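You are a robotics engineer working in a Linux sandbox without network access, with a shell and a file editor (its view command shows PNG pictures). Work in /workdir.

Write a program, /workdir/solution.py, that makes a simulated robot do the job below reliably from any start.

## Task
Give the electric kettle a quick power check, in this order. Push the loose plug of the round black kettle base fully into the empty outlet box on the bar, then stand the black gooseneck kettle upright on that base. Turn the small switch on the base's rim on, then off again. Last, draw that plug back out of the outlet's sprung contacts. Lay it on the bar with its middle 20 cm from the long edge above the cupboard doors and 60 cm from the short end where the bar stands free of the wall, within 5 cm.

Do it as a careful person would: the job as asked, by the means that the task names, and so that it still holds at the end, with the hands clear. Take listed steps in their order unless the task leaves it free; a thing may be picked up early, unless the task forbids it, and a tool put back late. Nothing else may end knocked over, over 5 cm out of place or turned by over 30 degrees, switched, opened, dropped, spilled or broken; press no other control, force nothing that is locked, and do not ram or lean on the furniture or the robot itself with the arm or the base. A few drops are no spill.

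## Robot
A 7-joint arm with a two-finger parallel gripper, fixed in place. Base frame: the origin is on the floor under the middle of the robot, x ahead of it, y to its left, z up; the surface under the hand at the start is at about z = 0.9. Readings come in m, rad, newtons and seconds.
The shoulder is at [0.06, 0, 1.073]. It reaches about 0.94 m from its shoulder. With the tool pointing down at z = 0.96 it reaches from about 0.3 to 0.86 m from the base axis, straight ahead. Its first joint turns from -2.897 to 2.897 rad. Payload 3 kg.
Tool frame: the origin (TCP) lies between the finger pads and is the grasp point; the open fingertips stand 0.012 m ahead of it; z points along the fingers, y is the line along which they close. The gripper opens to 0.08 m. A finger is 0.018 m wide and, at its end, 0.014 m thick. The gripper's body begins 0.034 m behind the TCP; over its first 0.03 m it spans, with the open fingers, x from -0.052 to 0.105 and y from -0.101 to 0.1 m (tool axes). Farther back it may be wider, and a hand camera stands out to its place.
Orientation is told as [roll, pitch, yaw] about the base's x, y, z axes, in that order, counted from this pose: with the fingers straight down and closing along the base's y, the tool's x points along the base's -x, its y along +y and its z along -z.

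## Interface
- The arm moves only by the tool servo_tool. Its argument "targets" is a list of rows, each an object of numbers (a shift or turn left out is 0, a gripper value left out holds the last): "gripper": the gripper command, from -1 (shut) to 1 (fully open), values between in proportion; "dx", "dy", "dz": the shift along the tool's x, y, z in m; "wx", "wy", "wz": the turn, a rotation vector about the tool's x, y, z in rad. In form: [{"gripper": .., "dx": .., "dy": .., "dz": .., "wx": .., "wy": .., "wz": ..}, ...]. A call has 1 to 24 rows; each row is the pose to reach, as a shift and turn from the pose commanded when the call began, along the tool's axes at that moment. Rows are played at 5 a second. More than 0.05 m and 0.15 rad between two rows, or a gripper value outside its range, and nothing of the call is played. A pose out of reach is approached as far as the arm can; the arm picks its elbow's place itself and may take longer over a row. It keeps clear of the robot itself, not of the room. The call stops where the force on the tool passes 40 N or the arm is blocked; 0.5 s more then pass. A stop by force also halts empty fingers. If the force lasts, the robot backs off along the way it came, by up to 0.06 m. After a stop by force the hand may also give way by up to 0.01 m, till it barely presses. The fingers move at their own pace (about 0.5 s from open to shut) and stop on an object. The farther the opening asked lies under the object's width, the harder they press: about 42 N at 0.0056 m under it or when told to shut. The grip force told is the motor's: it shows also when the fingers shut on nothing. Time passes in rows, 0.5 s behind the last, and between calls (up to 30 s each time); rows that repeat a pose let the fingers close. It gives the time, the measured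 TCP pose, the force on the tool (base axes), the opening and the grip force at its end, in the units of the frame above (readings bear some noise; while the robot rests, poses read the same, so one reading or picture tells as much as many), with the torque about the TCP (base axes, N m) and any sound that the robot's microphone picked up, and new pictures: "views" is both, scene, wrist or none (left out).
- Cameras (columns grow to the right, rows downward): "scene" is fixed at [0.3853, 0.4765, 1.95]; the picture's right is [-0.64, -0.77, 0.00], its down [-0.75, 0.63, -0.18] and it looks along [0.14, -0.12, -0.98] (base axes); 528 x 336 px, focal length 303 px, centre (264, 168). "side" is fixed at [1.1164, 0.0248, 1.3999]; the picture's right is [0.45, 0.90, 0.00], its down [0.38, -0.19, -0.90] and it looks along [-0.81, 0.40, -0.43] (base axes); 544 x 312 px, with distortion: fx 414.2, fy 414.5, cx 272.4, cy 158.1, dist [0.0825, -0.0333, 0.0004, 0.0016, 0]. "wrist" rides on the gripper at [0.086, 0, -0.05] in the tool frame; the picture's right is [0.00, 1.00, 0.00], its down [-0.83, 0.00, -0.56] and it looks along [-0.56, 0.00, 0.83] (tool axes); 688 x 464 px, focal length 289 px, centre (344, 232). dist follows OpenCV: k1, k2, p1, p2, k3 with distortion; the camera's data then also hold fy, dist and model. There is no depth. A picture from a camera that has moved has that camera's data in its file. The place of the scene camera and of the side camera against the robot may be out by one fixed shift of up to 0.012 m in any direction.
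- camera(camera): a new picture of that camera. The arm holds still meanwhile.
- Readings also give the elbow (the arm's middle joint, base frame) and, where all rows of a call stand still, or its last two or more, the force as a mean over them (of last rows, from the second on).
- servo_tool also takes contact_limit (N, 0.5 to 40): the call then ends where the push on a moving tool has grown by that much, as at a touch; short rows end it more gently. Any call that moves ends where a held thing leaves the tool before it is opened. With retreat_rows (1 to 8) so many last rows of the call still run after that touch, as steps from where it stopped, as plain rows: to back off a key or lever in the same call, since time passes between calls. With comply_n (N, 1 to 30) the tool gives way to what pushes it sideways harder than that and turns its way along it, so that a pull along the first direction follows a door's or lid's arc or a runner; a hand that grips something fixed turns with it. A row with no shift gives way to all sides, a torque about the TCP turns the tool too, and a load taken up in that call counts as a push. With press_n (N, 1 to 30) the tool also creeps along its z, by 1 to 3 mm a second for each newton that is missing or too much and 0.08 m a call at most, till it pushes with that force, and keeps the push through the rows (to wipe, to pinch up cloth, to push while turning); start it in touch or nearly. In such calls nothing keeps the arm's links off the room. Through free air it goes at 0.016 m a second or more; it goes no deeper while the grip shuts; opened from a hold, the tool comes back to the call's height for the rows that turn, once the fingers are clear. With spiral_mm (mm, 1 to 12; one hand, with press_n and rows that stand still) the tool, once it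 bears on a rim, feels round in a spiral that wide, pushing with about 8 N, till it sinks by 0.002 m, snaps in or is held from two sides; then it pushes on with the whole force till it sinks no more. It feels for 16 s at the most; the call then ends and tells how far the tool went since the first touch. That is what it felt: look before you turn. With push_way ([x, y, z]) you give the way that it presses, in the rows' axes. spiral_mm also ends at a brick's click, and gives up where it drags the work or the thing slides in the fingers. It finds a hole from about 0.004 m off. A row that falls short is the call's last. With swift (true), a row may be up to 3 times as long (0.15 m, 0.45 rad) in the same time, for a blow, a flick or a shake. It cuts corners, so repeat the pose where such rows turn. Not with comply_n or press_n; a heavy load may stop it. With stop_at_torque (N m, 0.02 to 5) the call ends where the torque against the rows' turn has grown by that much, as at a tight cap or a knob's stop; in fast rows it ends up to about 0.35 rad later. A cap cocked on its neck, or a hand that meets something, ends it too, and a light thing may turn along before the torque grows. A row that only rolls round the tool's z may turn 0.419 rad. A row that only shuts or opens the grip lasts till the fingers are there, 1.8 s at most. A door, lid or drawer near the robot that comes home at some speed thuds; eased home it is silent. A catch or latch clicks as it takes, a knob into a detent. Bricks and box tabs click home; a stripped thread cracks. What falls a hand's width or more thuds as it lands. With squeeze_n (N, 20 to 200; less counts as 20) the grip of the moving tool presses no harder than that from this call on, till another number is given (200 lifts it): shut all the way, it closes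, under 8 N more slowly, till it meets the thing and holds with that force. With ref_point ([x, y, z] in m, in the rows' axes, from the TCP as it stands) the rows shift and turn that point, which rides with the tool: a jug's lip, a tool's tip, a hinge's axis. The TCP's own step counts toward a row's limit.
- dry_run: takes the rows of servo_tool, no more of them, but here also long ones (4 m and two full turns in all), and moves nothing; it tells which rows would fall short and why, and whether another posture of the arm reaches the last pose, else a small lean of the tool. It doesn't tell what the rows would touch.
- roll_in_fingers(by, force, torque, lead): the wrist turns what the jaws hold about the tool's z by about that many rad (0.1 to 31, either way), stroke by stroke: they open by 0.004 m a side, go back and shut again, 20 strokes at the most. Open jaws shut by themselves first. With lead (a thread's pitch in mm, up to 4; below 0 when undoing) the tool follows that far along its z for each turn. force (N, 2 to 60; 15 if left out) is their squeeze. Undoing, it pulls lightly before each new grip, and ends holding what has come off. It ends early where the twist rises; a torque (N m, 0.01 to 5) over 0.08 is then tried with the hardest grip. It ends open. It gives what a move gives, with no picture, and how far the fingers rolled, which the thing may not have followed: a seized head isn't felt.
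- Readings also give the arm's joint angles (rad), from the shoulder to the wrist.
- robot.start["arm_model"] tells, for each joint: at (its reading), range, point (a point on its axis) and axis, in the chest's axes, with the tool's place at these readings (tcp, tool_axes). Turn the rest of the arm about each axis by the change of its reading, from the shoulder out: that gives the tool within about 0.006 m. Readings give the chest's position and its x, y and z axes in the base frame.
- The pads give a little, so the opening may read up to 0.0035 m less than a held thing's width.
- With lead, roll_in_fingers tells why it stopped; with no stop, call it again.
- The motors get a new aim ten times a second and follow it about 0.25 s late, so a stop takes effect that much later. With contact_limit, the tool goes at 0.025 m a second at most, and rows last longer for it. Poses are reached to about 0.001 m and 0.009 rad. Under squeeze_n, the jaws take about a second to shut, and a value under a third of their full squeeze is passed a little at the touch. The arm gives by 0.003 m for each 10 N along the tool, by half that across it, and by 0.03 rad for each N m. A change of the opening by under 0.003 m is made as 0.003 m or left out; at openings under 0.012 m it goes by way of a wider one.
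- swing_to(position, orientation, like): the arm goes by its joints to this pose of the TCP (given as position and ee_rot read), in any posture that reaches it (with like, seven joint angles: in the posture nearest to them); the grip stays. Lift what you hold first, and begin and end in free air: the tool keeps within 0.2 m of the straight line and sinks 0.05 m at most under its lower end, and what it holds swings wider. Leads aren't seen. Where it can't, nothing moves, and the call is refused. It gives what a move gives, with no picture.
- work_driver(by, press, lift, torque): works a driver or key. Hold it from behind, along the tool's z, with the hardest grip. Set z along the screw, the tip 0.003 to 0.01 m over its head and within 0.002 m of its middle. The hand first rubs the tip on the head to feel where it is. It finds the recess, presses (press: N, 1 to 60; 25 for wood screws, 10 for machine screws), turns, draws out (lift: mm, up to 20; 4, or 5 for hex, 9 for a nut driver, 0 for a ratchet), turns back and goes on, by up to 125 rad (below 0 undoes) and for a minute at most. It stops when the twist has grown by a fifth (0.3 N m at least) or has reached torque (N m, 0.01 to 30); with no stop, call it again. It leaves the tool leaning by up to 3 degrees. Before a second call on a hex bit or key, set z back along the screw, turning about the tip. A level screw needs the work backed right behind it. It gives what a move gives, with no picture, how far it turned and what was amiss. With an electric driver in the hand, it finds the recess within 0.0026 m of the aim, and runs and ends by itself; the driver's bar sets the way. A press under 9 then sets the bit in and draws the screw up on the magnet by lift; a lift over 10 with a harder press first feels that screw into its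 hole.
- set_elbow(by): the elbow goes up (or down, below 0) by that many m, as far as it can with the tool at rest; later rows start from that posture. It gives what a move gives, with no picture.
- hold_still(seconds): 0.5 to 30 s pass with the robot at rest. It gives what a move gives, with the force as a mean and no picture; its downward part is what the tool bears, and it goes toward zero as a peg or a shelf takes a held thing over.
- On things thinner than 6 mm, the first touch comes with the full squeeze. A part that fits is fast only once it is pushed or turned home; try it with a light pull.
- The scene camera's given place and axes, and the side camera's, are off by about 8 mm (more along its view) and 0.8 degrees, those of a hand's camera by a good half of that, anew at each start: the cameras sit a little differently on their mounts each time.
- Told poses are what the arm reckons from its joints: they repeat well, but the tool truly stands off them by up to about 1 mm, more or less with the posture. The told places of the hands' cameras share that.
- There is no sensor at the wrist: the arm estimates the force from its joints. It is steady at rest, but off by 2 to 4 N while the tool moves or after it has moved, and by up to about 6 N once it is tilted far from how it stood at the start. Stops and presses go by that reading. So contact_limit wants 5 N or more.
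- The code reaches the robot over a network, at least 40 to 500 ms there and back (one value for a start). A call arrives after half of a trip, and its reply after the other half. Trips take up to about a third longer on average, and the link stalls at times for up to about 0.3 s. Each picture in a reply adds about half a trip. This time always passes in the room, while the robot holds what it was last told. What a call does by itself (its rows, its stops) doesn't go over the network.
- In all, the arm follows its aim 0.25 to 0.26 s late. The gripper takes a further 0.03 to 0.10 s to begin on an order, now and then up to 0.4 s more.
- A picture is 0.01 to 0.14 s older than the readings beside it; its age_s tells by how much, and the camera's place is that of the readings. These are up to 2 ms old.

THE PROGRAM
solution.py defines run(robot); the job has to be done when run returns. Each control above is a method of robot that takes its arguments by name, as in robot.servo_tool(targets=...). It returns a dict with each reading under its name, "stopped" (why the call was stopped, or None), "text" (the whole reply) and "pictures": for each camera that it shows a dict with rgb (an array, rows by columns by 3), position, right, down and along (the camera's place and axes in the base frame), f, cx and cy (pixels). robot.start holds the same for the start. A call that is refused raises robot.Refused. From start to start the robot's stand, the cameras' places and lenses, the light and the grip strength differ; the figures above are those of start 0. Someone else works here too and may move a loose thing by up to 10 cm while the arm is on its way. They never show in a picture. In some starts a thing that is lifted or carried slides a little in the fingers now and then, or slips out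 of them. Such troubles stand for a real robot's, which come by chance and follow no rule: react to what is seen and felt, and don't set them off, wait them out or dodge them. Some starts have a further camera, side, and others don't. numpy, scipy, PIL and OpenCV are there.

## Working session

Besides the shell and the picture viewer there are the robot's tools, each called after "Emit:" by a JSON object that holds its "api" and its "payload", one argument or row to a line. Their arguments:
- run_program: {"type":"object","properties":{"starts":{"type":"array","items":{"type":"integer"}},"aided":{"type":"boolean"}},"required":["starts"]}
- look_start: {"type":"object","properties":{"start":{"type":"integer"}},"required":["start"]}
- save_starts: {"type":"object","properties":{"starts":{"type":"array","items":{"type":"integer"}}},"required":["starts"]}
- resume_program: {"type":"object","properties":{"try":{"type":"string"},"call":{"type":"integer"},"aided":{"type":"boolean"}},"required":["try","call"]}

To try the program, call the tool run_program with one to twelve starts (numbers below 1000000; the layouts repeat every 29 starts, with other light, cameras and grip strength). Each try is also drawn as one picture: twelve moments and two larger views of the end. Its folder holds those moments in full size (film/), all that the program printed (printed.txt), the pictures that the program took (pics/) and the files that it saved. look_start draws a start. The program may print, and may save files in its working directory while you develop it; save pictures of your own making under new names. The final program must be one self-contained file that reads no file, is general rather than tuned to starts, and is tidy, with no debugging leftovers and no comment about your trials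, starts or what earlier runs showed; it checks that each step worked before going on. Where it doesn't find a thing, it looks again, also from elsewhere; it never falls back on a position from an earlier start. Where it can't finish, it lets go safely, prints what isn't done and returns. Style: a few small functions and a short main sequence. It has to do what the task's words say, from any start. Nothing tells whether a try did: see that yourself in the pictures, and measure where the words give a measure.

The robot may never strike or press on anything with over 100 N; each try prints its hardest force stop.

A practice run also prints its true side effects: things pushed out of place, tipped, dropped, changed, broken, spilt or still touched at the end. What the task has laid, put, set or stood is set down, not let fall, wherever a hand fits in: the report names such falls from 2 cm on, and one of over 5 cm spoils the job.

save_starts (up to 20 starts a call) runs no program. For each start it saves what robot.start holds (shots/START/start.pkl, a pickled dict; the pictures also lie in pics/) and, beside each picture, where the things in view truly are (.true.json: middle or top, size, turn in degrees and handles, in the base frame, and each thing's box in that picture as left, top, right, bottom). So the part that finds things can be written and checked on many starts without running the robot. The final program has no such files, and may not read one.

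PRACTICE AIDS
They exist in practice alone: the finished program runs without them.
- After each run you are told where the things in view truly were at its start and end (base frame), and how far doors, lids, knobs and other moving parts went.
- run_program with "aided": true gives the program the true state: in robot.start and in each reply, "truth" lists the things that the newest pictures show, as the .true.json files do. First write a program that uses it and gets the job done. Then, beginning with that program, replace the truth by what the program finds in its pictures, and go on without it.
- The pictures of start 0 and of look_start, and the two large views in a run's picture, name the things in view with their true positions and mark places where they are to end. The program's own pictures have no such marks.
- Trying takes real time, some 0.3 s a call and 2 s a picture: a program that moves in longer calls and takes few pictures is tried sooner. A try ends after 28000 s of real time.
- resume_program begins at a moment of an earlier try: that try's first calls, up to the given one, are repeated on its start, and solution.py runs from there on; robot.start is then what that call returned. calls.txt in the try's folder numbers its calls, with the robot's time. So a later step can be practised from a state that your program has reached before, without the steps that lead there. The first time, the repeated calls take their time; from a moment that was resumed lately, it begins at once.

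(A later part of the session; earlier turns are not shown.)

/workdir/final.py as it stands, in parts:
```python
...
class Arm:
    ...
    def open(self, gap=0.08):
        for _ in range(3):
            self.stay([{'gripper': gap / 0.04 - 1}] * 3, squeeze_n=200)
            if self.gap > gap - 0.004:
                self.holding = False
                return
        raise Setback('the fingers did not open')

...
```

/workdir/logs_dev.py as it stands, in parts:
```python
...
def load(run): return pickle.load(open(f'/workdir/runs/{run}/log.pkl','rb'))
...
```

Emit:
{"api": "run_program", "payload": {
  "starts": [1037,2238,3439,4640,5841,7042,18243,39444,160645,381846,603047,924248],
  "aided": false
}}

```text
start 1037: the program ran to its end; ended at 323 s after 140 calls; force stops 0; side effects: none; picture: runs/041_start1037/film.png
truly, at the start (base frame, m): kettle base plug middle [0.6, 0.281, 0.921], turned 180.0 degrees; socket middle [0.726, 0.34, 0.962], turned -90.0 degrees; gooseneck kettle middle [0.42, 0.707, 0.975], turned 90.0 degrees; kettle's base top [0.435, 0.425, 0.918], turned 90.0 degrees; kettle switch middle [0.327, 0.425, 0.925], turned to -0.0 degrees (shut 0.0, open 14.0); hopper lid middle [0.485, -0.16, 1.256], turned 90.0 degrees; grinder switch middle [0.388, -0.16, 1.102], turned to 0.0 degrees (shut 0.0, open 60.0); burr grinder middle [0.463, -0.16, 1.074], turned 90.0 degrees; steel grounds cup middle [0.42, -0.16, 0.957], turned 90.0 degrees; burr grinder plug middle [0.712, 0.02, 0.962], turned -90.0 degrees; dosing cup middle [0.35, -0.03, 0.925], turned 90.0 degrees; burr grinder cord middle [0.633, -0.038, 0.906]; lid middle [0.67, -0.275, 1.017], turned -90.0 degrees; dial middle [0.35, -0.29, 0.948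], turned to 0.0 degrees (shut 0.0, open 355.0); bean jar middle [0.67, -0.275, 0.957], turned -90.0 degrees
truly, at the end (base frame, m): kettle base plug middle [0.494, 0.255, 0.919], turned 162.0 degrees; socket middle [0.726, 0.34, 0.962], turned -90.0 degrees; gooseneck kettle middle [0.441, 0.43, 0.993], turned 81.0 degrees; kettle's base top [0.438, 0.425, 0.918], turned 89.0 degrees; kettle switch middle [0.33, 0.427, 0.925], turned to -0.0 degrees (shut 0.0, open 14.0); kettle lid middle [0.439, 0.423, 1.077], turned 81.0 degrees; kettle base cord middle [0.548, 0.343, 0.917]; kettle base middle [0.42, 0.425, 0.912], turned 89.0 degrees; hopper lid middle [0.485, -0.16, 1.256], turned 90.0 degrees; dosing cup middle [0.35, -0.03, 0.925], turned 90.0 degrees; grinder switch middle [0.388, -0.16, 1.102], turned to 0.0 degrees (shut 0.0, open 60.0); burr grinder plug middle [0.712, 0.02, 0.962], turned -90.0 degrees; burr grinder middle [0.463, -0.16, 1.074], turned 90.0 degrees; burr grinder cord middle [0.633, -0.038, 0.906]; steel grounds cup middle [0.42, -0.16, 0.957], turned 90.0 degrees
truly, parts that move: kettle switch turns from 0 (shut) to 14 (open) degrees: -0 at the start, -0 to 14 on the way, -0 at the end; grinder switch turns from 0 (shut) to 60 (open) degrees: 0 at the start, 0 to 0 on the way, 0 at the end; dial turns from 0 (shut) to 355 (open) degrees: 0 at the start, 0 to 0 on the way, 0 at the end; cup cupboard door turns from 0 (shut) to 108 (open) degrees: 0 at the start, 0 to 0 on the way, 0 at the end
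The power check is done.

start 2238: the program ran to its end; ended at 298 s after 140 calls; force stops 0; side effects: none; picture: runs/041_start2238/film.png
truly, at the start (base frame, m): kettle base plug middle [0.6, 0.28, 0.921], turned 180.0 degrees; socket middle [0.726, 0.34, 0.962], turned -90.0 degrees; gooseneck kettle middle [0.42, 0.707, 0.975], turned 90.0 degrees; kettle's base top [0.435, 0.425, 0.918], turned 90.0 degrees; kettle switch middle [0.327, 0.425, 0.925], turned to -0.0 degrees (shut 0.0, open 14.0); kettle lid middle [0.42, 0.7, 1.059], turned 90.0 degrees
truly, at the end (base frame, m): kettle base plug middle [0.498, 0.253, 0.919], turned 164.0 degrees; socket middle [0.726, 0.34, 0.962], turned -90.0 degrees; gooseneck kettle middle [0.44, 0.43, 0.993], turned 78.0 degrees; kettle's base top [0.438, 0.424, 0.918], turned 89.0 degrees; kettle switch middle [0.33, 0.426, 0.925], turned to -0.0 degrees (shut 0.0, open 14.0); kettle lid middle [0.438, 0.423, 1.077], turned 78.0 degrees; kettle base cord middle [0.55, 0.343, 0.917]; kettle base middle [0.421, 0.424, 0.912], turned 89.0 degrees; dosing cup middle [0.35, -0.03, 0.925], turned 90.0 degrees; burr grinder plug middle [0.712, 0.02, 0.962], turned -90.0 degrees; burr grinder middle [0.463, -0.16, 1.074], turned 90.0 degrees; burr grinder cord middle [0.633, -0.038, 0.906]
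truly, parts that move: kettle switch turns from 0 (shut) to 14 (open) degrees: -0 at the start, -0 to 14 on the way, -0 at the end; grinder switch turns from 0 (shut) to 60 (open) degrees: 0 at the start, 0 to 0 on the way, 0 at the end; dial turns from 0 (shut) to 355 (open) degrees: 0 at the start, 0 to 0 on the way, 0 at the end; cup cupboard door turns from 0 (shut) to 108 (open) degrees: 0 at the start, 0 to 0 on the way, 0 at the end
The power check is done.

start 3439: the program ran to its end; ended at 323 s after 140 calls; force stops 0; side effects: none; picture: runs/041_start3439/film.png
truly, at the start (base frame, m): kettle base plug middle [0.6, 0.28, 0.921], turned 180.0 degrees; socket middle [0.726, 0.34, 0.962], turned -90.0 degrees; gooseneck kettle middle [0.42, 0.707, 0.975], turned 90.0 degrees; kettle's base top [0.435, 0.425, 0.918], turned 90.0 degrees; kettle switch middle [0.327, 0.425, 0.925], turned to -0.0 degrees (shut 0.0, open 14.0); kettle lid middle [0.42, 0.7, 1.059], turned 90.0 degrees; kettle base middle [0.417, 0.425, 0.912], turned 90.0 degrees
truly, at the end (base frame, m): kettle base plug middle [0.494, 0.254, 0.919], turned 163.0 degrees; socket middle [0.726, 0.34, 0.962], turned -90.0 degrees; gooseneck kettle middle [0.439, 0.429, 0.993], turned 80.0 degrees; kettle's base top [0.438, 0.424, 0.918], turned 89.0 degrees; kettle switch middle [0.33, 0.426, 0.925], turned to -0.0 degrees (shut 0.0, open 14.0); kettle lid middle [0.438, 0.423, 1.077], turned 80.0 degrees; kettle base cord middle [0.547, 0.343, 0.917]; kettle base middle [0.42, 0.424, 0.912], turned 89.0 degrees; hopper lid middle [0.485, -0.16, 1.256], turned 90.0 degrees; dosing cup middle [0.35, -0.03, 0.925], turned 90.0 degrees; grinder switch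 middle [0.388, -0.16, 1.102], turned to 0.0 degrees (shut 0.0, open 60.0); burr grinder middle [0.463, -0.16, 1.074], turned 90.0 degrees; burr grinder plug middle [0.712, 0.02, 0.962], turned -90.0 degrees; burr grinder cord middle [0.633, -0.038, 0.906]; steel grounds cup middle [0.42, -0.16, 0.957], turned 90.0 degrees
truly, parts that move: kettle switch turns from 0 (shut) to 14 (open) degrees: -0 at the start, -0 to 14 on the way, -0 at the end; grinder switch turns from 0 (shut) to 60 (open) degrees: 0 at the start, 0 to 0 on the way, 0 at the end; dial turns from 0 (shut) to 355 (open) degrees: 0 at the start, 0 to 0 on the way, 0 at the end; cup cupboard door turns from 0 (shut) to 108 (open) degrees: 0 at the start, 0 to 0 on the way, 0 at the end
The power check is done.

start 4640: the program ran to its end; ended at 322 s after 140 calls; force stops 0; side effects: none; picture: runs/041_start4640/film.png
truly, at the start (base frame, m): kettle base plug middle [0.65, 0.28, 0.921], turned 180.0 degrees; socket middle [0.776, 0.34, 0.962], turned -90.0 degrees; gooseneck kettle middle [0.47, 0.707, 0.975], turned 90.0 degrees; kettle's base top [0.485, 0.425, 0.918], turned 90.0 degrees; kettle switch middle [0.377, 0.425, 0.925], turned to -0.0 degrees (shut 0.0, open 14.0); grinder switch middle [0.438, -0.16, 1.102], turned to 0.0 degrees (shut 0.0, open 60.0); dosing cup middle [0.4, -0.03, 0.925], turned 90.0 degrees; burr grinder middle [0.513, -0.16, 1.074], turned 90.0 degrees; steel grounds cup middle [0.47, -0.16, 0.957], turned 90.0 degrees
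truly, at the end (base frame, m): kettle base plug middle [0.543, 0.254, 0.919], turned 163.0 degrees; socket middle [0.776, 0.34, 0.962], turned -90.0 degrees; gooseneck kettle middle [0.49, 0.43, 0.993], turned 74.0 degrees; kettle's base top [0.488, 0.424, 0.918], turned 89.0 degrees; kettle switch middle [0.38, 0.426, 0.925], turned to -0.0 degrees (shut 0.0, open 14.0); kettle lid middle [0.488, 0.423, 1.077], turned 74.0 degrees; kettle base cord middle [0.597, 0.342, 0.917]; kettle base middle [0.47, 0.424, 0.912], turned 89.0 degrees; dosing cup middle [0.4, -0.03, 0.925], turned 90.0 degrees; burr grinder middle [0.513, -0.16, 1.074], turned 90.0 degrees; burr grinder plug middle [0.762, 0.02, 0.962], turned -90.0 degrees; burr grinder cord middle [0.683, -0.038, 0.906]; steel grounds cup middle [0.47, -0.16, 0.957], turned 90.0 degrees
truly, parts that move: kettle switch turns from 0 (shut) to 14 (open) degrees: -0 at the start, -0 to 14 on the way, -0 at the end; grinder switch turns from 0 (shut) to 60 (open) degrees: 0 at the start, 0 to 0 on the way, 0 at the end; dial turns from 0 (shut) to 355 (open) degrees: 0 at the start, 0 to 0 on the way, 0 at the end; cup cupboard door turns from 0 (shut) to 108 (open) degrees: 0 at the start, 0 to 0 on the way, 0 at the end
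The power check is done.

start 5841: the program ran to its end; ended at 301 s after 140 calls; force stops 0; side effects: none; picture: runs/041_start5841/film.png
truly, at the start (base frame, m): kettle base plug middle [0.65, 0.28, 0.921], turned 180.0 degrees; socket middle [0.776, 0.34, 0.962], turned -90.0 degrees; gooseneck kettle middle [0.47, 0.707, 0.975], turned 90.0 degrees; kettle's base top [0.485, 0.425, 0.918], turned 90.0 degrees; kettle switch middle [0.377, 0.425, 0.925], turned to -0.0 degrees (shut 0.0, open 14.0); kettle base middle [0.467, 0.425, 0.912], turned 90.0 degrees
truly, at the end (base frame, m): kettle base plug middle [0.544, 0.254, 0.919], turned 164.0 degrees; socket middle [0.776, 0.34, 0.962], turned -90.0 degrees; gooseneck kettle middle [0.489, 0.429, 0.993], turned 78.0 degrees; kettle's base top [0.488, 0.424, 0.918], turned 89.0 degrees; kettle switch middle [0.38, 0.425, 0.925], turned to -0.0 degrees (shut 0.0, open 14.0); kettle lid middle [0.488, 0.423, 1.077], turned 78.0 degrees; kettle base cord middle [0.598, 0.343, 0.916]; kettle base middle [0.471, 0.424, 0.912], turned 89.0 degrees; hopper lid middle [0.535, -0.16, 1.256], turned 90.0 degrees; dosing cup middle [0.4, -0.03, 0.925], turned 90.0 degrees; grinder switch middle [0.438, -0.16, 1.102], turned to 0.0 degrees (shut 0.0, open 60.0); burr grinder middle [0.513, -0.16, 1.074], turned 90.0 degrees; burr grinder plug middle [0.762, 0.02, 0.962], turned -90.0 degrees; burr grinder cord middle [0.683, -0.038, 0.906]; steel grounds cup middle [0.47, -0.16, 0.957], turned 90.0 degrees
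truly, parts that move: kettle switch turns from 0 (shut) to 14 (open) degrees: -0 at the start, -0 to 14 on the way, -0 at the end; grinder switch turns from 0 (shut) to 60 (open) degrees: 0 at the start, 0 to 0 on the way, 0 at the end; dial turns from 0 (shut) to 355 (open) degrees: 0 at the start, 0 to 0 on the way, 0 at the end; cup cupboard door turns from 0 (shut) to 108 (open) degrees: 0 at the start, 0 to 0 on the way, 0 at the end
The power check is done.

start 7042: the program ran to its end; ended at 326 s after 140 calls; force stops 0; side effects: none; picture: runs/041_start7042/film.png
truly, at the start (base frame, m): kettle base plug middle [0.6, 0.28, 0.921], turned 180.0 degrees; socket middle [0.726, 0.34, 0.962], turned -90.0 degrees; gooseneck kettle middle [0.42, 0.707, 0.975], turned 90.0 degrees; kettle's base top [0.435, 0.425, 0.918], turned 90.0 degrees; kettle switch middle [0.327, 0.425, 0.925], turned to -0.0 degrees (shut 0.0, open 14.0); hopper lid middle [0.485, -0.16, 1.256], turned 90.0 degrees; grinder switch middle [0.388, -0.16, 1.102], turned to 0.0 degrees (shut 0.0, open 60.0); burr grinder middle [0.463, -0.16, 1.074], turned 90.0 degrees; burr grinder plug middle [0.712, 0.02, 0.962], turned -90.0 degrees; burr grinder cord middle [0.633, -0.038, 0.906]; steel grounds cup middle [0.42, -0.16, 0.957], turned 90.0 degrees; dosing cup middle [0.35, -0.03, 0.925], turned 90.0 degrees
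truly, at the end (base frame, m): kettle base plug middle [0.492, 0.253, 0.919], turned 163.0 degrees; socket middle [0.726, 0.34, 0.962], turned -90.0 degrees; gooseneck kettle middle [0.439, 0.43, 0.993], turned 77.0 degrees; kettle's base top [0.437, 0.424, 0.918], turned 89.0 degrees; kettle switch middle [0.329, 0.427, 0.925], turned to -0.0 degrees (shut 0.0, open 14.0); kettle lid middle [0.438, 0.423, 1.077], turned 77.0 degrees; kettle base cord middle [0.546, 0.342, 0.917]; kettle base middle [0.42, 0.425, 0.912], turned 89.0 degrees; hopper lid middle [0.485, -0.16, 1.256], turned 90.0 degrees; dosing cup middle [0.35, -0.03, 0.925], turned 90.0 degrees; grinder switch middle [0.388, -0.16, 1.102], turned to 0.0 degrees (shut 0.0, open 60.0); burr grinder middle [0.463, -0.16, 1.074], turned 90.0 degrees; burr grinder plug middle [0.712, 0.02, 0.962], turned -90.0 degrees; burr grinder cord middle [0.633, -0.038, 0.906]; steel grounds cup middle [0.42, -0.16, 0.957], turned 90.0 degrees
truly, parts that move: kettle switch turns from 0 (shut) to 14 (open) degrees: -0 at the start, -0 to 14 on the way, -0 at the end; grinder switch turns from 0 (shut) to 60 (open) degrees: 0 at the start, 0 to 0 on the way, 0 at the end; dial turns from 0 (shut) to 355 (open) degrees: 0 at the start, 0 to 0 on the way, 0 at the end; cup cupboard door turns from 0 (shut) to 108 (open) degrees: 0 at the start, 0 to 0 on the way, 0 at the end
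The power check is done.

start 18243: the program ran to its end; ended at 340 s after 140 calls; force stops 0; side effects: none; picture: runs/041_start18243/film.png
truly, at the start (base frame, m): kettle base plug middle [0.6, 0.28, 0.921], turned 180.0 degrees; socket middle [0.726, 0.34, 0.962], turned -90.0 degrees; gooseneck kettle middle [0.42, 0.707, 0.975], turned 90.0 degrees; kettle's base top [0.435, 0.425, 0.918], turned 90.0 degrees; kettle switch middle [0.327, 0.425, 0.925], turned to -0.0 degrees (shut 0.0, open 14.0); kettle base middle [0.417, 0.425, 0.912], turned 90.0 degrees; kettle lid middle [0.42, 0.7, 1.059], turned 90.0 degrees; kettle base cord middle [0.585, 0.384, 0.928]
truly, at the end (base frame, m): kettle base plug middle [0.494, 0.253, 0.919], turned 163.0 degrees; socket middle [0.726, 0.34, 0.962], turned -90.0 degrees; gooseneck kettle middle [0.439, 0.429, 0.993], turned 76.0 degrees; kettle's base top [0.438, 0.424, 0.918], turned 89.0 degrees; kettle switch middle [0.33, 0.425, 0.925], turned to -0.0 degrees (shut 0.0, open 14.0); kettle lid middle [0.438, 0.422, 1.077], turned 76.0 degrees; kettle base cord middle [0.547, 0.343, 0.917]; kettle base middle [0.42, 0.424, 0.912], turned 89.0 degrees; hopper lid middle [0.485, -0.16, 1.256], turned 90.0 degrees; dosing cup middle [0.35, -0.03, 0.925], turned 90.0 degrees; burr grinder middle [0.463, -0.16, 1.074], turned 90.0 degrees; burr grinder plug middle [0.712, 0.02, 0.962], turned -90.0 degrees; burr grinder cord middle [0.633, -0.038, 0.906]; steel grounds cup middle [0.42, -0.16, 0.957], turned 90.0 degrees
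truly, parts that move: kettle switch turns from 0 (shut) to 14 (open) degrees: -0 at the start, -0 to 14 on the way, -0 at the end; grinder switch turns from 0 (shut) to 60 (open) degrees: 0 at the start, 0 to 0 on the way, 0 at the end; dial turns from 0 (shut) to 355 (open) degrees: 0 at the start, 0 to 0 on the way, 0 at the end; cup cupboard door turns from 0 (shut) to 108 (open) degrees: 0 at the start, 0 to 0 on the way, 0 at the end
The power check is done.

start 39444: the program ran to its end; ended at 375 s after 140 calls; force stops 0; side effects: none; picture: runs/041_start39444/film.png
truly, at the start (base frame, m): kettle base plug middle [0.6, 0.33, 0.921], turned 180.0 degrees; socket middle [0.726, 0.39, 0.962], turned -90.0 degrees; gooseneck kettle middle [0.42, 0.757, 0.975], turned 90.0 degrees; kettle's base top [0.435, 0.475, 0.918], turned 90.0 degrees; kettle switch middle [0.327, 0.475, 0.925], turned to -0.0 degrees (shut 0.0, open 14.0); hopper lid middle [0.485, -0.11, 1.256], turned 90.0 degrees; grinder switch middle [0.388, -0.11, 1.102], turned to 0.0 degrees (shut 0.0, open 60.0); burr grinder middle [0.463, -0.11, 1.074], turned 90.0 degrees; steel grounds cup middle [0.42, -0.11, 0.957], turned 90.0 degrees; dosing cup middle [0.35, 0.02, 0.925], turned 90.0 degrees; dial middle [0.35, -0.24, 0.948], turned to 0.0 degrees (shut 0.0, open 355.0)
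truly, at the end (base frame, m): kettle base plug middle [0.49, 0.306, 0.919], turned 161.0 degrees; socket middle [0.726, 0.39, 0.962], turned -90.0 degrees; gooseneck kettle middle [0.439, 0.48, 0.993], turned 82.0 degrees; kettle's base top [0.438, 0.474, 0.918], turned 89.0 degrees; kettle switch middle [0.33, 0.476, 0.925], turned to -0.0 degrees (shut 0.0, open 14.0); kettle lid middle [0.438, 0.473, 1.077], turned 82.0 degrees; kettle base cord middle [0.546, 0.393, 0.917]; kettle base middle [0.421, 0.474, 0.912], turned 89.0 degrees; hopper lid middle [0.485, -0.11, 1.256], turned 90.0 degrees; dosing cup middle [0.35, 0.02, 0.925], turned 90.0 degrees; grinder switch middle [0.388, -0.11, 1.102], turned to 0.0 degrees (shut 0.0, open 60.0); burr grinder middle [0.463, -0.11, 1.074], turned 90.0 degrees; burr grinder plug middle [0.712, 0.07, 0.962], turned -90.0 degrees; burr grinder cord middle [0.633, 0.012, 0.906]; steel grounds cup middle [0.42, -0.11, 0.957], turned 90.0 degrees
truly, parts that move: kettle switch turns from 0 (shut) to 14 (open) degrees: -0 at the start, -0 to 14 on the way, -0 at the end; grinder switch turns from 0 (shut) to 60 (open) degrees: 0 at the start, 0 to 0 on the way, 0 at the end; dial turns from 0 (shut) to 355 (open) degrees: 0 at the start, 0 to 0 on the way, 0 at the end; cup cupboard door turns from 0 (shut) to 108 (open) degrees: 0 at the start, 0 to 0 on the way, 0 at the end
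The power check is done.

start 160645: the program ran to its end; ended at 357 s after 140 calls; force stops 0; side effects: none; picture: runs/041_start160645/film.png
truly, at the start (base frame, m): kettle base plug middle [0.6, 0.28, 0.921], turned 180.0 degrees; socket middle [0.726, 0.34, 0.962], turned -90.0 degrees; gooseneck kettle middle [0.42, 0.707, 0.975], turned 90.0 degrees; kettle's base top [0.435, 0.425, 0.918], turned 90.0 degrees; kettle switch middle [0.327, 0.425, 0.925], turned to -0.0 degrees (shut 0.0, open 14.0)
truly, at the end (base frame, m): kettle base plug middle [0.491, 0.256, 0.919], turned 162.0 degrees; socket middle [0.726, 0.34, 0.962], turned -90.0 degrees; gooseneck kettle middle [0.439, 0.429, 0.993], turned 78.0 degrees; kettle's base top [0.438, 0.424, 0.918], turned 89.0 degrees; kettle switch middle [0.33, 0.426, 0.925], turned to -0.0 degrees (shut 0.0, open 14.0); kettle lid middle [0.438, 0.423, 1.077], turned 78.0 degrees; kettle base cord middle [0.547, 0.343, 0.917]; kettle base middle [0.421, 0.424, 0.912], turned 89.0 degrees; hopper lid middle [0.485, -0.16, 1.256], turned 90.0 degrees; dosing cup middle [0.35, -0.03, 0.925], turned 90.0 degrees; burr grinder middle [0.463, -0.16, 1.074], turned 90.0 degrees; burr grinder plug middle [0.712, 0.02, 0.962], turned -90.0 degrees; burr grinder cord middle [0.633, -0.038, 0.906]; steel grounds cup middle [0.42, -0.16, 0.957], turned 90.0 degrees
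truly, parts that move: kettle switch turns from 0 (shut) to 14 (open) degrees: -0 at the start, -0 to 14 on the way, -0 at the end; grinder switch turns from 0 (shut) to 60 (open) degrees: 0 at the start, 0 to 0 on the way, 0 at the end; dial turns from 0 (shut) to 355 (open) degrees: 0 at the start, 0 to 0 on the way, 0 at the end; cup cupboard door turns from 0 (shut) to 108 (open) degrees: 0 at the start, 0 to 0 on the way, 0 at the end
The power check is done.

start 381846: the program ran to its end; ended at 306 s after 140 calls; force stops 0; side effects: none; picture: runs/041_start381846/film.png
truly, at the start (base frame, m): kettle base plug middle [0.65, 0.28, 0.921], turned 180.0 degrees; socket middle [0.776, 0.34, 0.962], turned -90.0 degrees; gooseneck kettle middle [0.47, 0.707, 0.975], turned 90.0 degrees; kettle's base top [0.485, 0.425, 0.918], turned 90.0 degrees; kettle switch middle [0.377, 0.425, 0.925], turned to -0.0 degrees (shut 0.0, open 14.0); hopper lid middle [0.535, -0.16, 1.256], turned 90.0 degrees; burr grinder middle [0.513, -0.16, 1.074], turned 90.0 degrees; dosing cup middle [0.4, -0.03, 0.925], turned 90.0 degrees; kettle base cord middle [0.635, 0.384, 0.928]; burr grinder plug middle [0.762, 0.02, 0.962], turned -90.0 degrees; kettle base middle [0.467, 0.425, 0.912], turned 90.0 degrees
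truly, at the end (base frame, m): kettle base plug middle [0.543, 0.255, 0.919], turned 162.0 degrees; socket middle [0.776, 0.34, 0.962], turned -90.0 degrees; gooseneck kettle middle [0.49, 0.43, 0.993], turned 75.0 degrees; kettle's base top [0.488, 0.425, 0.918], turned 89.0 degrees; kettle switch middle [0.38, 0.427, 0.925], turned to -0.0 degrees (shut 0.0, open 14.0); kettle lid middle [0.488, 0.423, 1.077], turned 75.0 degrees; kettle base cord middle [0.597, 0.343, 0.917]; kettle base middle [0.47, 0.425, 0.912], turned 89.0 degrees; hopper lid middle [0.535, -0.16, 1.256], turned 90.0 degrees; dosing cup middle [0.4, -0.03, 0.925], turned 90.0 degrees; burr grinder middle [0.513, -0.16, 1.074], turned 90.0 degrees; burr grinder plug middle [0.762, 0.02, 0.962], turned -90.0 degrees; burr grinder cord middle [0.683, -0.038, 0.906]; steel grounds cup middle [0.47, -0.16, 0.957], turned 90.0 degrees
truly, parts that move: kettle switch turns from 0 (shut) to 14 (open) degrees: -0 at the start, -0 to 14 on the way, -0 at the end; grinder switch turns from 0 (shut) to 60 (open) degrees: 0 at the start, 0 to 0 on the way, 0 at the end; dial turns from 0 (shut) to 355 (open) degrees: 0 at the start, 0 to 0 on the way, 0 at the end; cup cupboard door turns from 0 (shut) to 108 (open) degrees: 0 at the start, 0 to 0 on the way, 0 at the end
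The power check is done.

start 603047: the program ran to its end; ended at 304 s after 140 calls; force stops 0; side effects: none; picture: runs/041_start603047/film.png
truly, at the start (base frame, m): kettle base plug middle [0.6, 0.28, 0.921], turned 180.0 degrees; socket middle [0.726, 0.34, 0.962], turned -90.0 degrees; gooseneck kettle middle [0.42, 0.707, 0.975], turned 90.0 degrees; kettle's base top [0.435, 0.425, 0.918], turned 90.0 degrees; kettle switch middle [0.327, 0.425, 0.925], turned to -0.0 degrees (shut 0.0, open 14.0); kettle base middle [0.417, 0.425, 0.912], turned 90.0 degrees; kettle lid middle [0.42, 0.7, 1.059], turned 90.0 degrees; kettle base cord middle [0.585, 0.384, 0.928]
truly, at the end (base frame, m): kettle base plug middle [0.492, 0.254, 0.919], turned 162.0 degrees; socket middle [0.726, 0.34, 0.962], turned -90.0 degrees; gooseneck kettle middle [0.439, 0.431, 0.993], turned 79.0 degrees; kettle's base top [0.437, 0.424, 0.918], turned 89.0 degrees; kettle switch middle [0.329, 0.425, 0.925], turned to -0.0 degrees (shut 0.0, open 14.0); kettle lid middle [0.437, 0.424, 1.077], turned 79.0 degrees; kettle base cord middle [0.546, 0.343, 0.916]; kettle base middle [0.42, 0.424, 0.912], turned 89.0 degrees; hopper lid middle [0.485, -0.16, 1.256], turned 90.0 degrees; dosing cup middle [0.35, -0.03, 0.925], turned 90.0 degrees; grinder switch middle [0.388, -0.16, 1.102], turned to 0.0 degrees (shut 0.0, open 60.0); burr grinder middle [0.463, -0.16, 1.074], turned 90.0 degrees; burr grinder plug middle [0.712, 0.02, 0.962], turned -90.0 degrees; burr grinder cord middle [0.633, -0.038, 0.906]; steel grounds cup middle [0.42, -0.16, 0.957], turned 90.0 degrees
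truly, parts that move: kettle switch turns from 0 (shut) to 14 (open) degrees: -0 at the start, -0 to 14 on the way, -0 at the end; grinder switch turns from 0 (shut) to 60 (open) degrees: 0 at the start, 0 to 0 on the way, 0 at the end; dial turns from 0 (shut) to 355 (open) degrees: 0 at the start, 0 to 0 on the way, 0 at the end; cup cupboard door turns from 0 (shut) to 108 (open) degrees: 0 at the start, 0 to 0 on the way, 0 at the end
The power check is done.

start 924248: the program ran to its end; ended at 353 s after 140 calls; force stops 0; side effects: none; picture: runs/041_start924248/film.png
truly, at the start (base frame, m): kettle base plug middle [0.6, 0.33, 0.921], turned 180.0 degrees; socket middle [0.726, 0.39, 0.962], turned -90.0 degrees; gooseneck kettle middle [0.42, 0.757, 0.975], turned 90.0 degrees; kettle's base top [0.435, 0.475, 0.918], turned 90.0 degrees; kettle switch middle [0.327, 0.475, 0.925], turned to -0.0 degrees (shut 0.0, open 14.0); kettle base middle [0.417, 0.475, 0.912], turned 90.0 degrees
truly, at the end (base frame, m): kettle base plug middle [0.491, 0.305, 0.919], turned 163.0 degrees; socket middle [0.726, 0.39, 0.962], turned -90.0 degrees; gooseneck kettle middle [0.439, 0.479, 0.993], turned 83.0 degrees; kettle's base top [0.438, 0.474, 0.918], turned 89.0 degrees; kettle switch middle [0.33, 0.477, 0.925], turned to -0.0 degrees (shut 0.0, open 14.0); kettle lid middle [0.438, 0.473, 1.077], turned 83.0 degrees; kettle base cord middle [0.546, 0.393, 0.917]; kettle base middle [0.421, 0.475, 0.912], turned 89.0 degrees; dosing cup middle [0.35, 0.02, 0.925], turned 90.0 degrees; burr grinder middle [0.463, -0.11, 1.074], turned 90.0 degrees; burr grinder plug middle [0.712, 0.07, 0.962], turned -90.0 degrees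; burr grinder cord middle [0.633, 0.012, 0.906]; steel grounds cup middle [0.42, -0.11, 0.957], turned 90.0 degrees
truly, parts that move: kettle switch turns from 0 (shut) to 14 (open) degrees: -0 at the start, -0 to 14 on the way, -0 at the end; grinder switch turns from 0 (shut) to 60 (open) degrees: 0 at the start, 0 to 0 on the way, 0 at the end; dial turns from 0 (shut) to 355 (open) degrees: 0 at the start, 0 to 0 on the way, 0 at the end; cup cupboard door turns from 0 (shut) to 108 (open) degrees: 0 at the start, 0 to 0 on the way, 0 at the end
The power check is done.
```

```bash
cd /workdir && cmp solution.py final.py && cmp solution.py runs/041_start924248/solution.py && echo "solution.py is the tested program"; python3 - <<'EOF'
import json, numpy as np, cv2
from PIL import Image
for s in (924248, 381846, 603047):
    d=f'runs/041_start{s}/pics/000_scene'
    c=json.load(open(d+'.json')); im=np.array(Image.open(d+'.png').convert('RGB'))
    R=np.c_[c['right'],c['down'],c['along']]; p=np.array(c['position'])
    xs=np.arange(0.1,1.1,0.002); ys=np.arange(-0.7,1.3,0.002)
    P=np.stack(np.meshgrid(xs,ys,[0.9],indexing='ij'),-1)[:,:,0]
    q=(P-p)@R; u=(q[...,0]/q[...,2]*c['f']+c['cx']).astype(np.float32); v=(q[...,1]/q[...,2]*c['f']+c['cy']).astype(np.float32)
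    m=cv2.remap(im,u,v,cv2.INTER_LINEAR)
    for x in np.arange(0.1,1.1,0.1): cv2.line(m,(0,int((x-0.1)/0.002)),(12,int((x-0.1)/0.002)),(255,255,0),1); cv2.putText(m,'%.1f'%x,(14,int((x-0.1)/0.002)+4),0,0.4,(255,255,0))
    for y in np.arange(-0.7,1.3,0.1): cv2.line(m,(int((y+0.7)/0.002),0),(int((y+0.7)/0.002),12),(255,255,0),1); cv2.putText(m,'%.1f'%y,(int((y+0.7)/0.002)-12,24),0,0.4,(255,255,0))
    plug={924248:(0.491,0.305),381846:(0.543,0.255),603047:(0.492,0.254)}[s]
    px=lambda x,y:(int((y+0.7)/0.002),int((x-0.1)/0.002))
    cv2.circle(m,px(*plug),5,(255,0,0),1)
    cv2.line(m,px(plug[0]-0.2,plug[1]-0.6),px(plug[0]-0.2,1.2),(0,255,0),1)
    cv2.line(m,px(plug[0]-0.2,plug[1]-0.6),px(1.05,plug[1]-0.6),(0,255,0),1)
    Image.fromarray(m).save(f'/tmp/plan_{s}.png')
Image.fromarray(np.vstack([np.array(Image.open(f'/tmp/plan_{s}.png')) for s in (924248,381846,603047)])).save('/tmp/plans.png')
EOF
```

```text
solution.py is the tested program
```

View /tmp/plans.png

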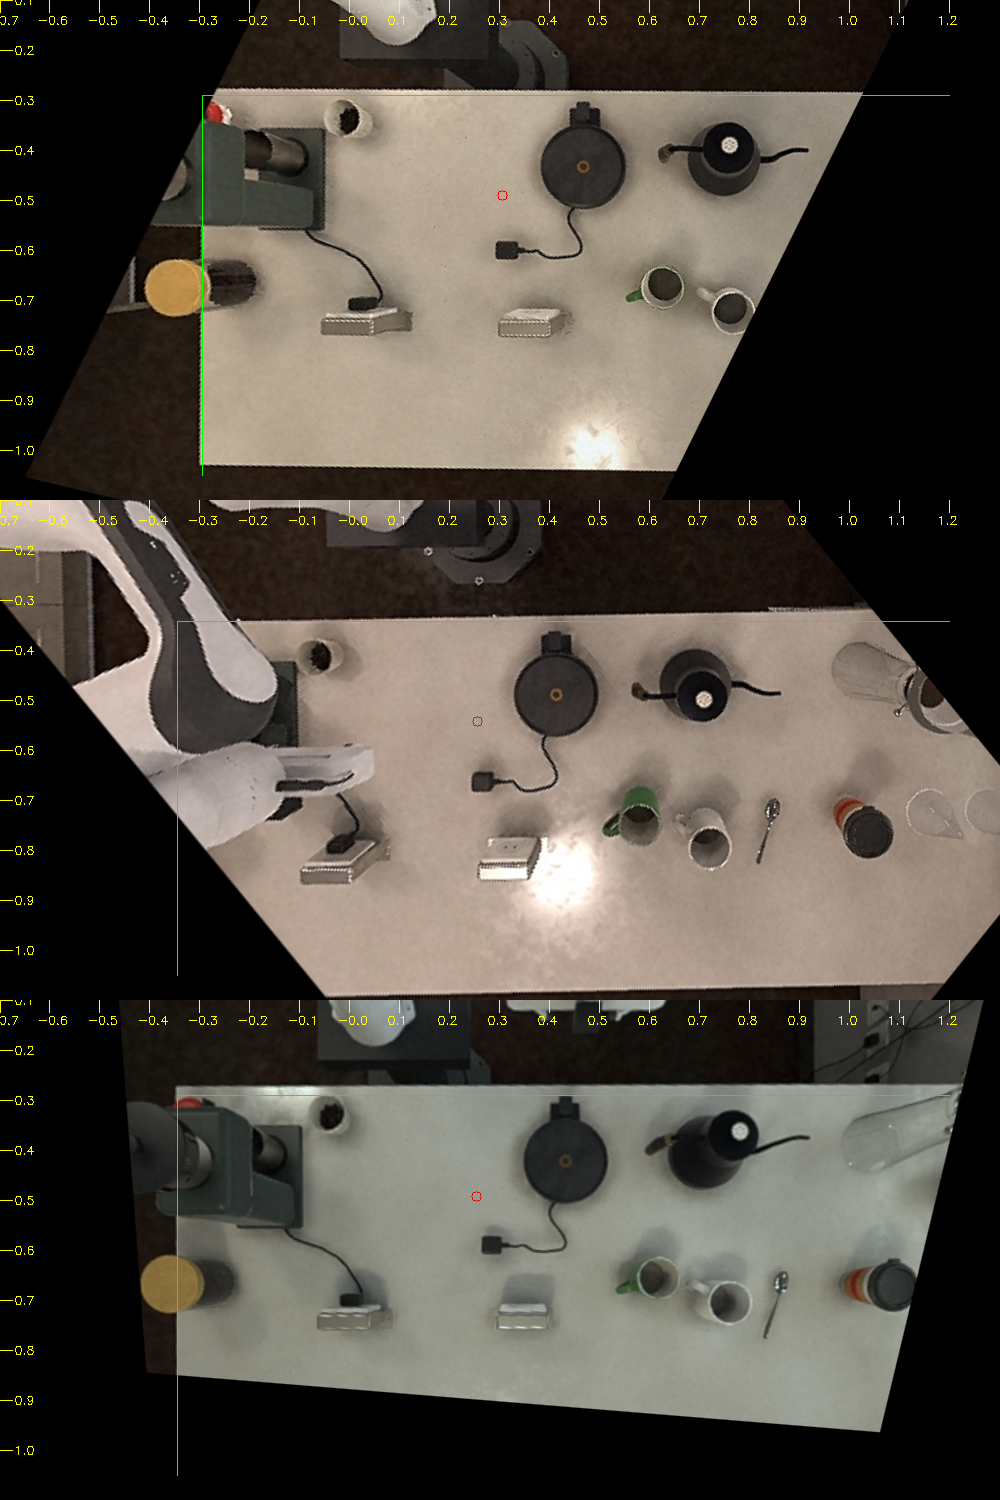

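```bash
cd /workdir && ls runs/037_start133/pics/*wrist.png | sed -n 12,22p; python3 - <<'EOF'
import glob
from PIL import Image
f=sorted(glob.glob('runs/037_start133/pics/*wrist.png')); g=sorted(glob.glob('runs/037_start130/pics/*wrist.png'))
ims=[Image.open(x).convert('RGB') for x in (f[12],g[12])]
print(f[12],g[12])
W=Image.new('RGB',(sum(i.width for i in ims),ims[0].height)); x=0
for i in ims: W.paste(i,(x,0)); x+=i.width
W.save('/tmp/cmp.png')
EOF
```

```text
runs/037_start133/pics/037_wrist.png
runs/037_start133/pics/043_wrist.png
runs/037_start133/pics/045_wrist.png
runs/037_start133/pics/058_wrist.png
runs/037_start133/pics/061_wrist.png
runs/037_start133/pics/066_wrist.png
runs/037_start133/pics/068_wrist.png
runs/037_start133/pics/075_wrist.png
runs/037_start133/pics/077_wrist.png
runs/037_start133/pics/084_wrist.png
runs/037_start133/pics/091_wrist.png
runs/037_start133/pics/043_wrist.png runs/037_start130/pics/046_wrist.png
```

View /tmp/cmp.png

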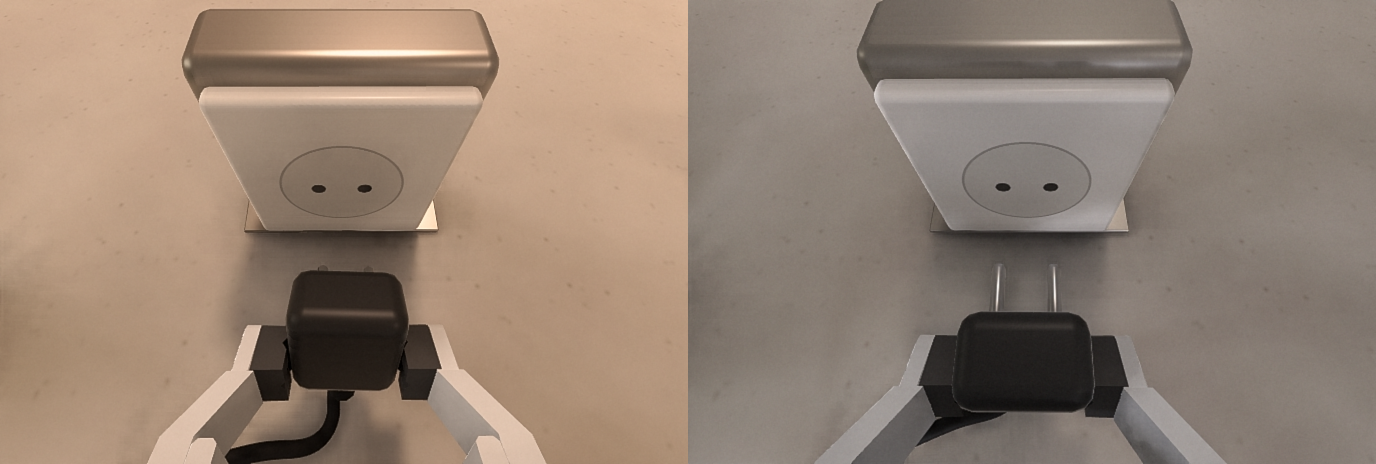

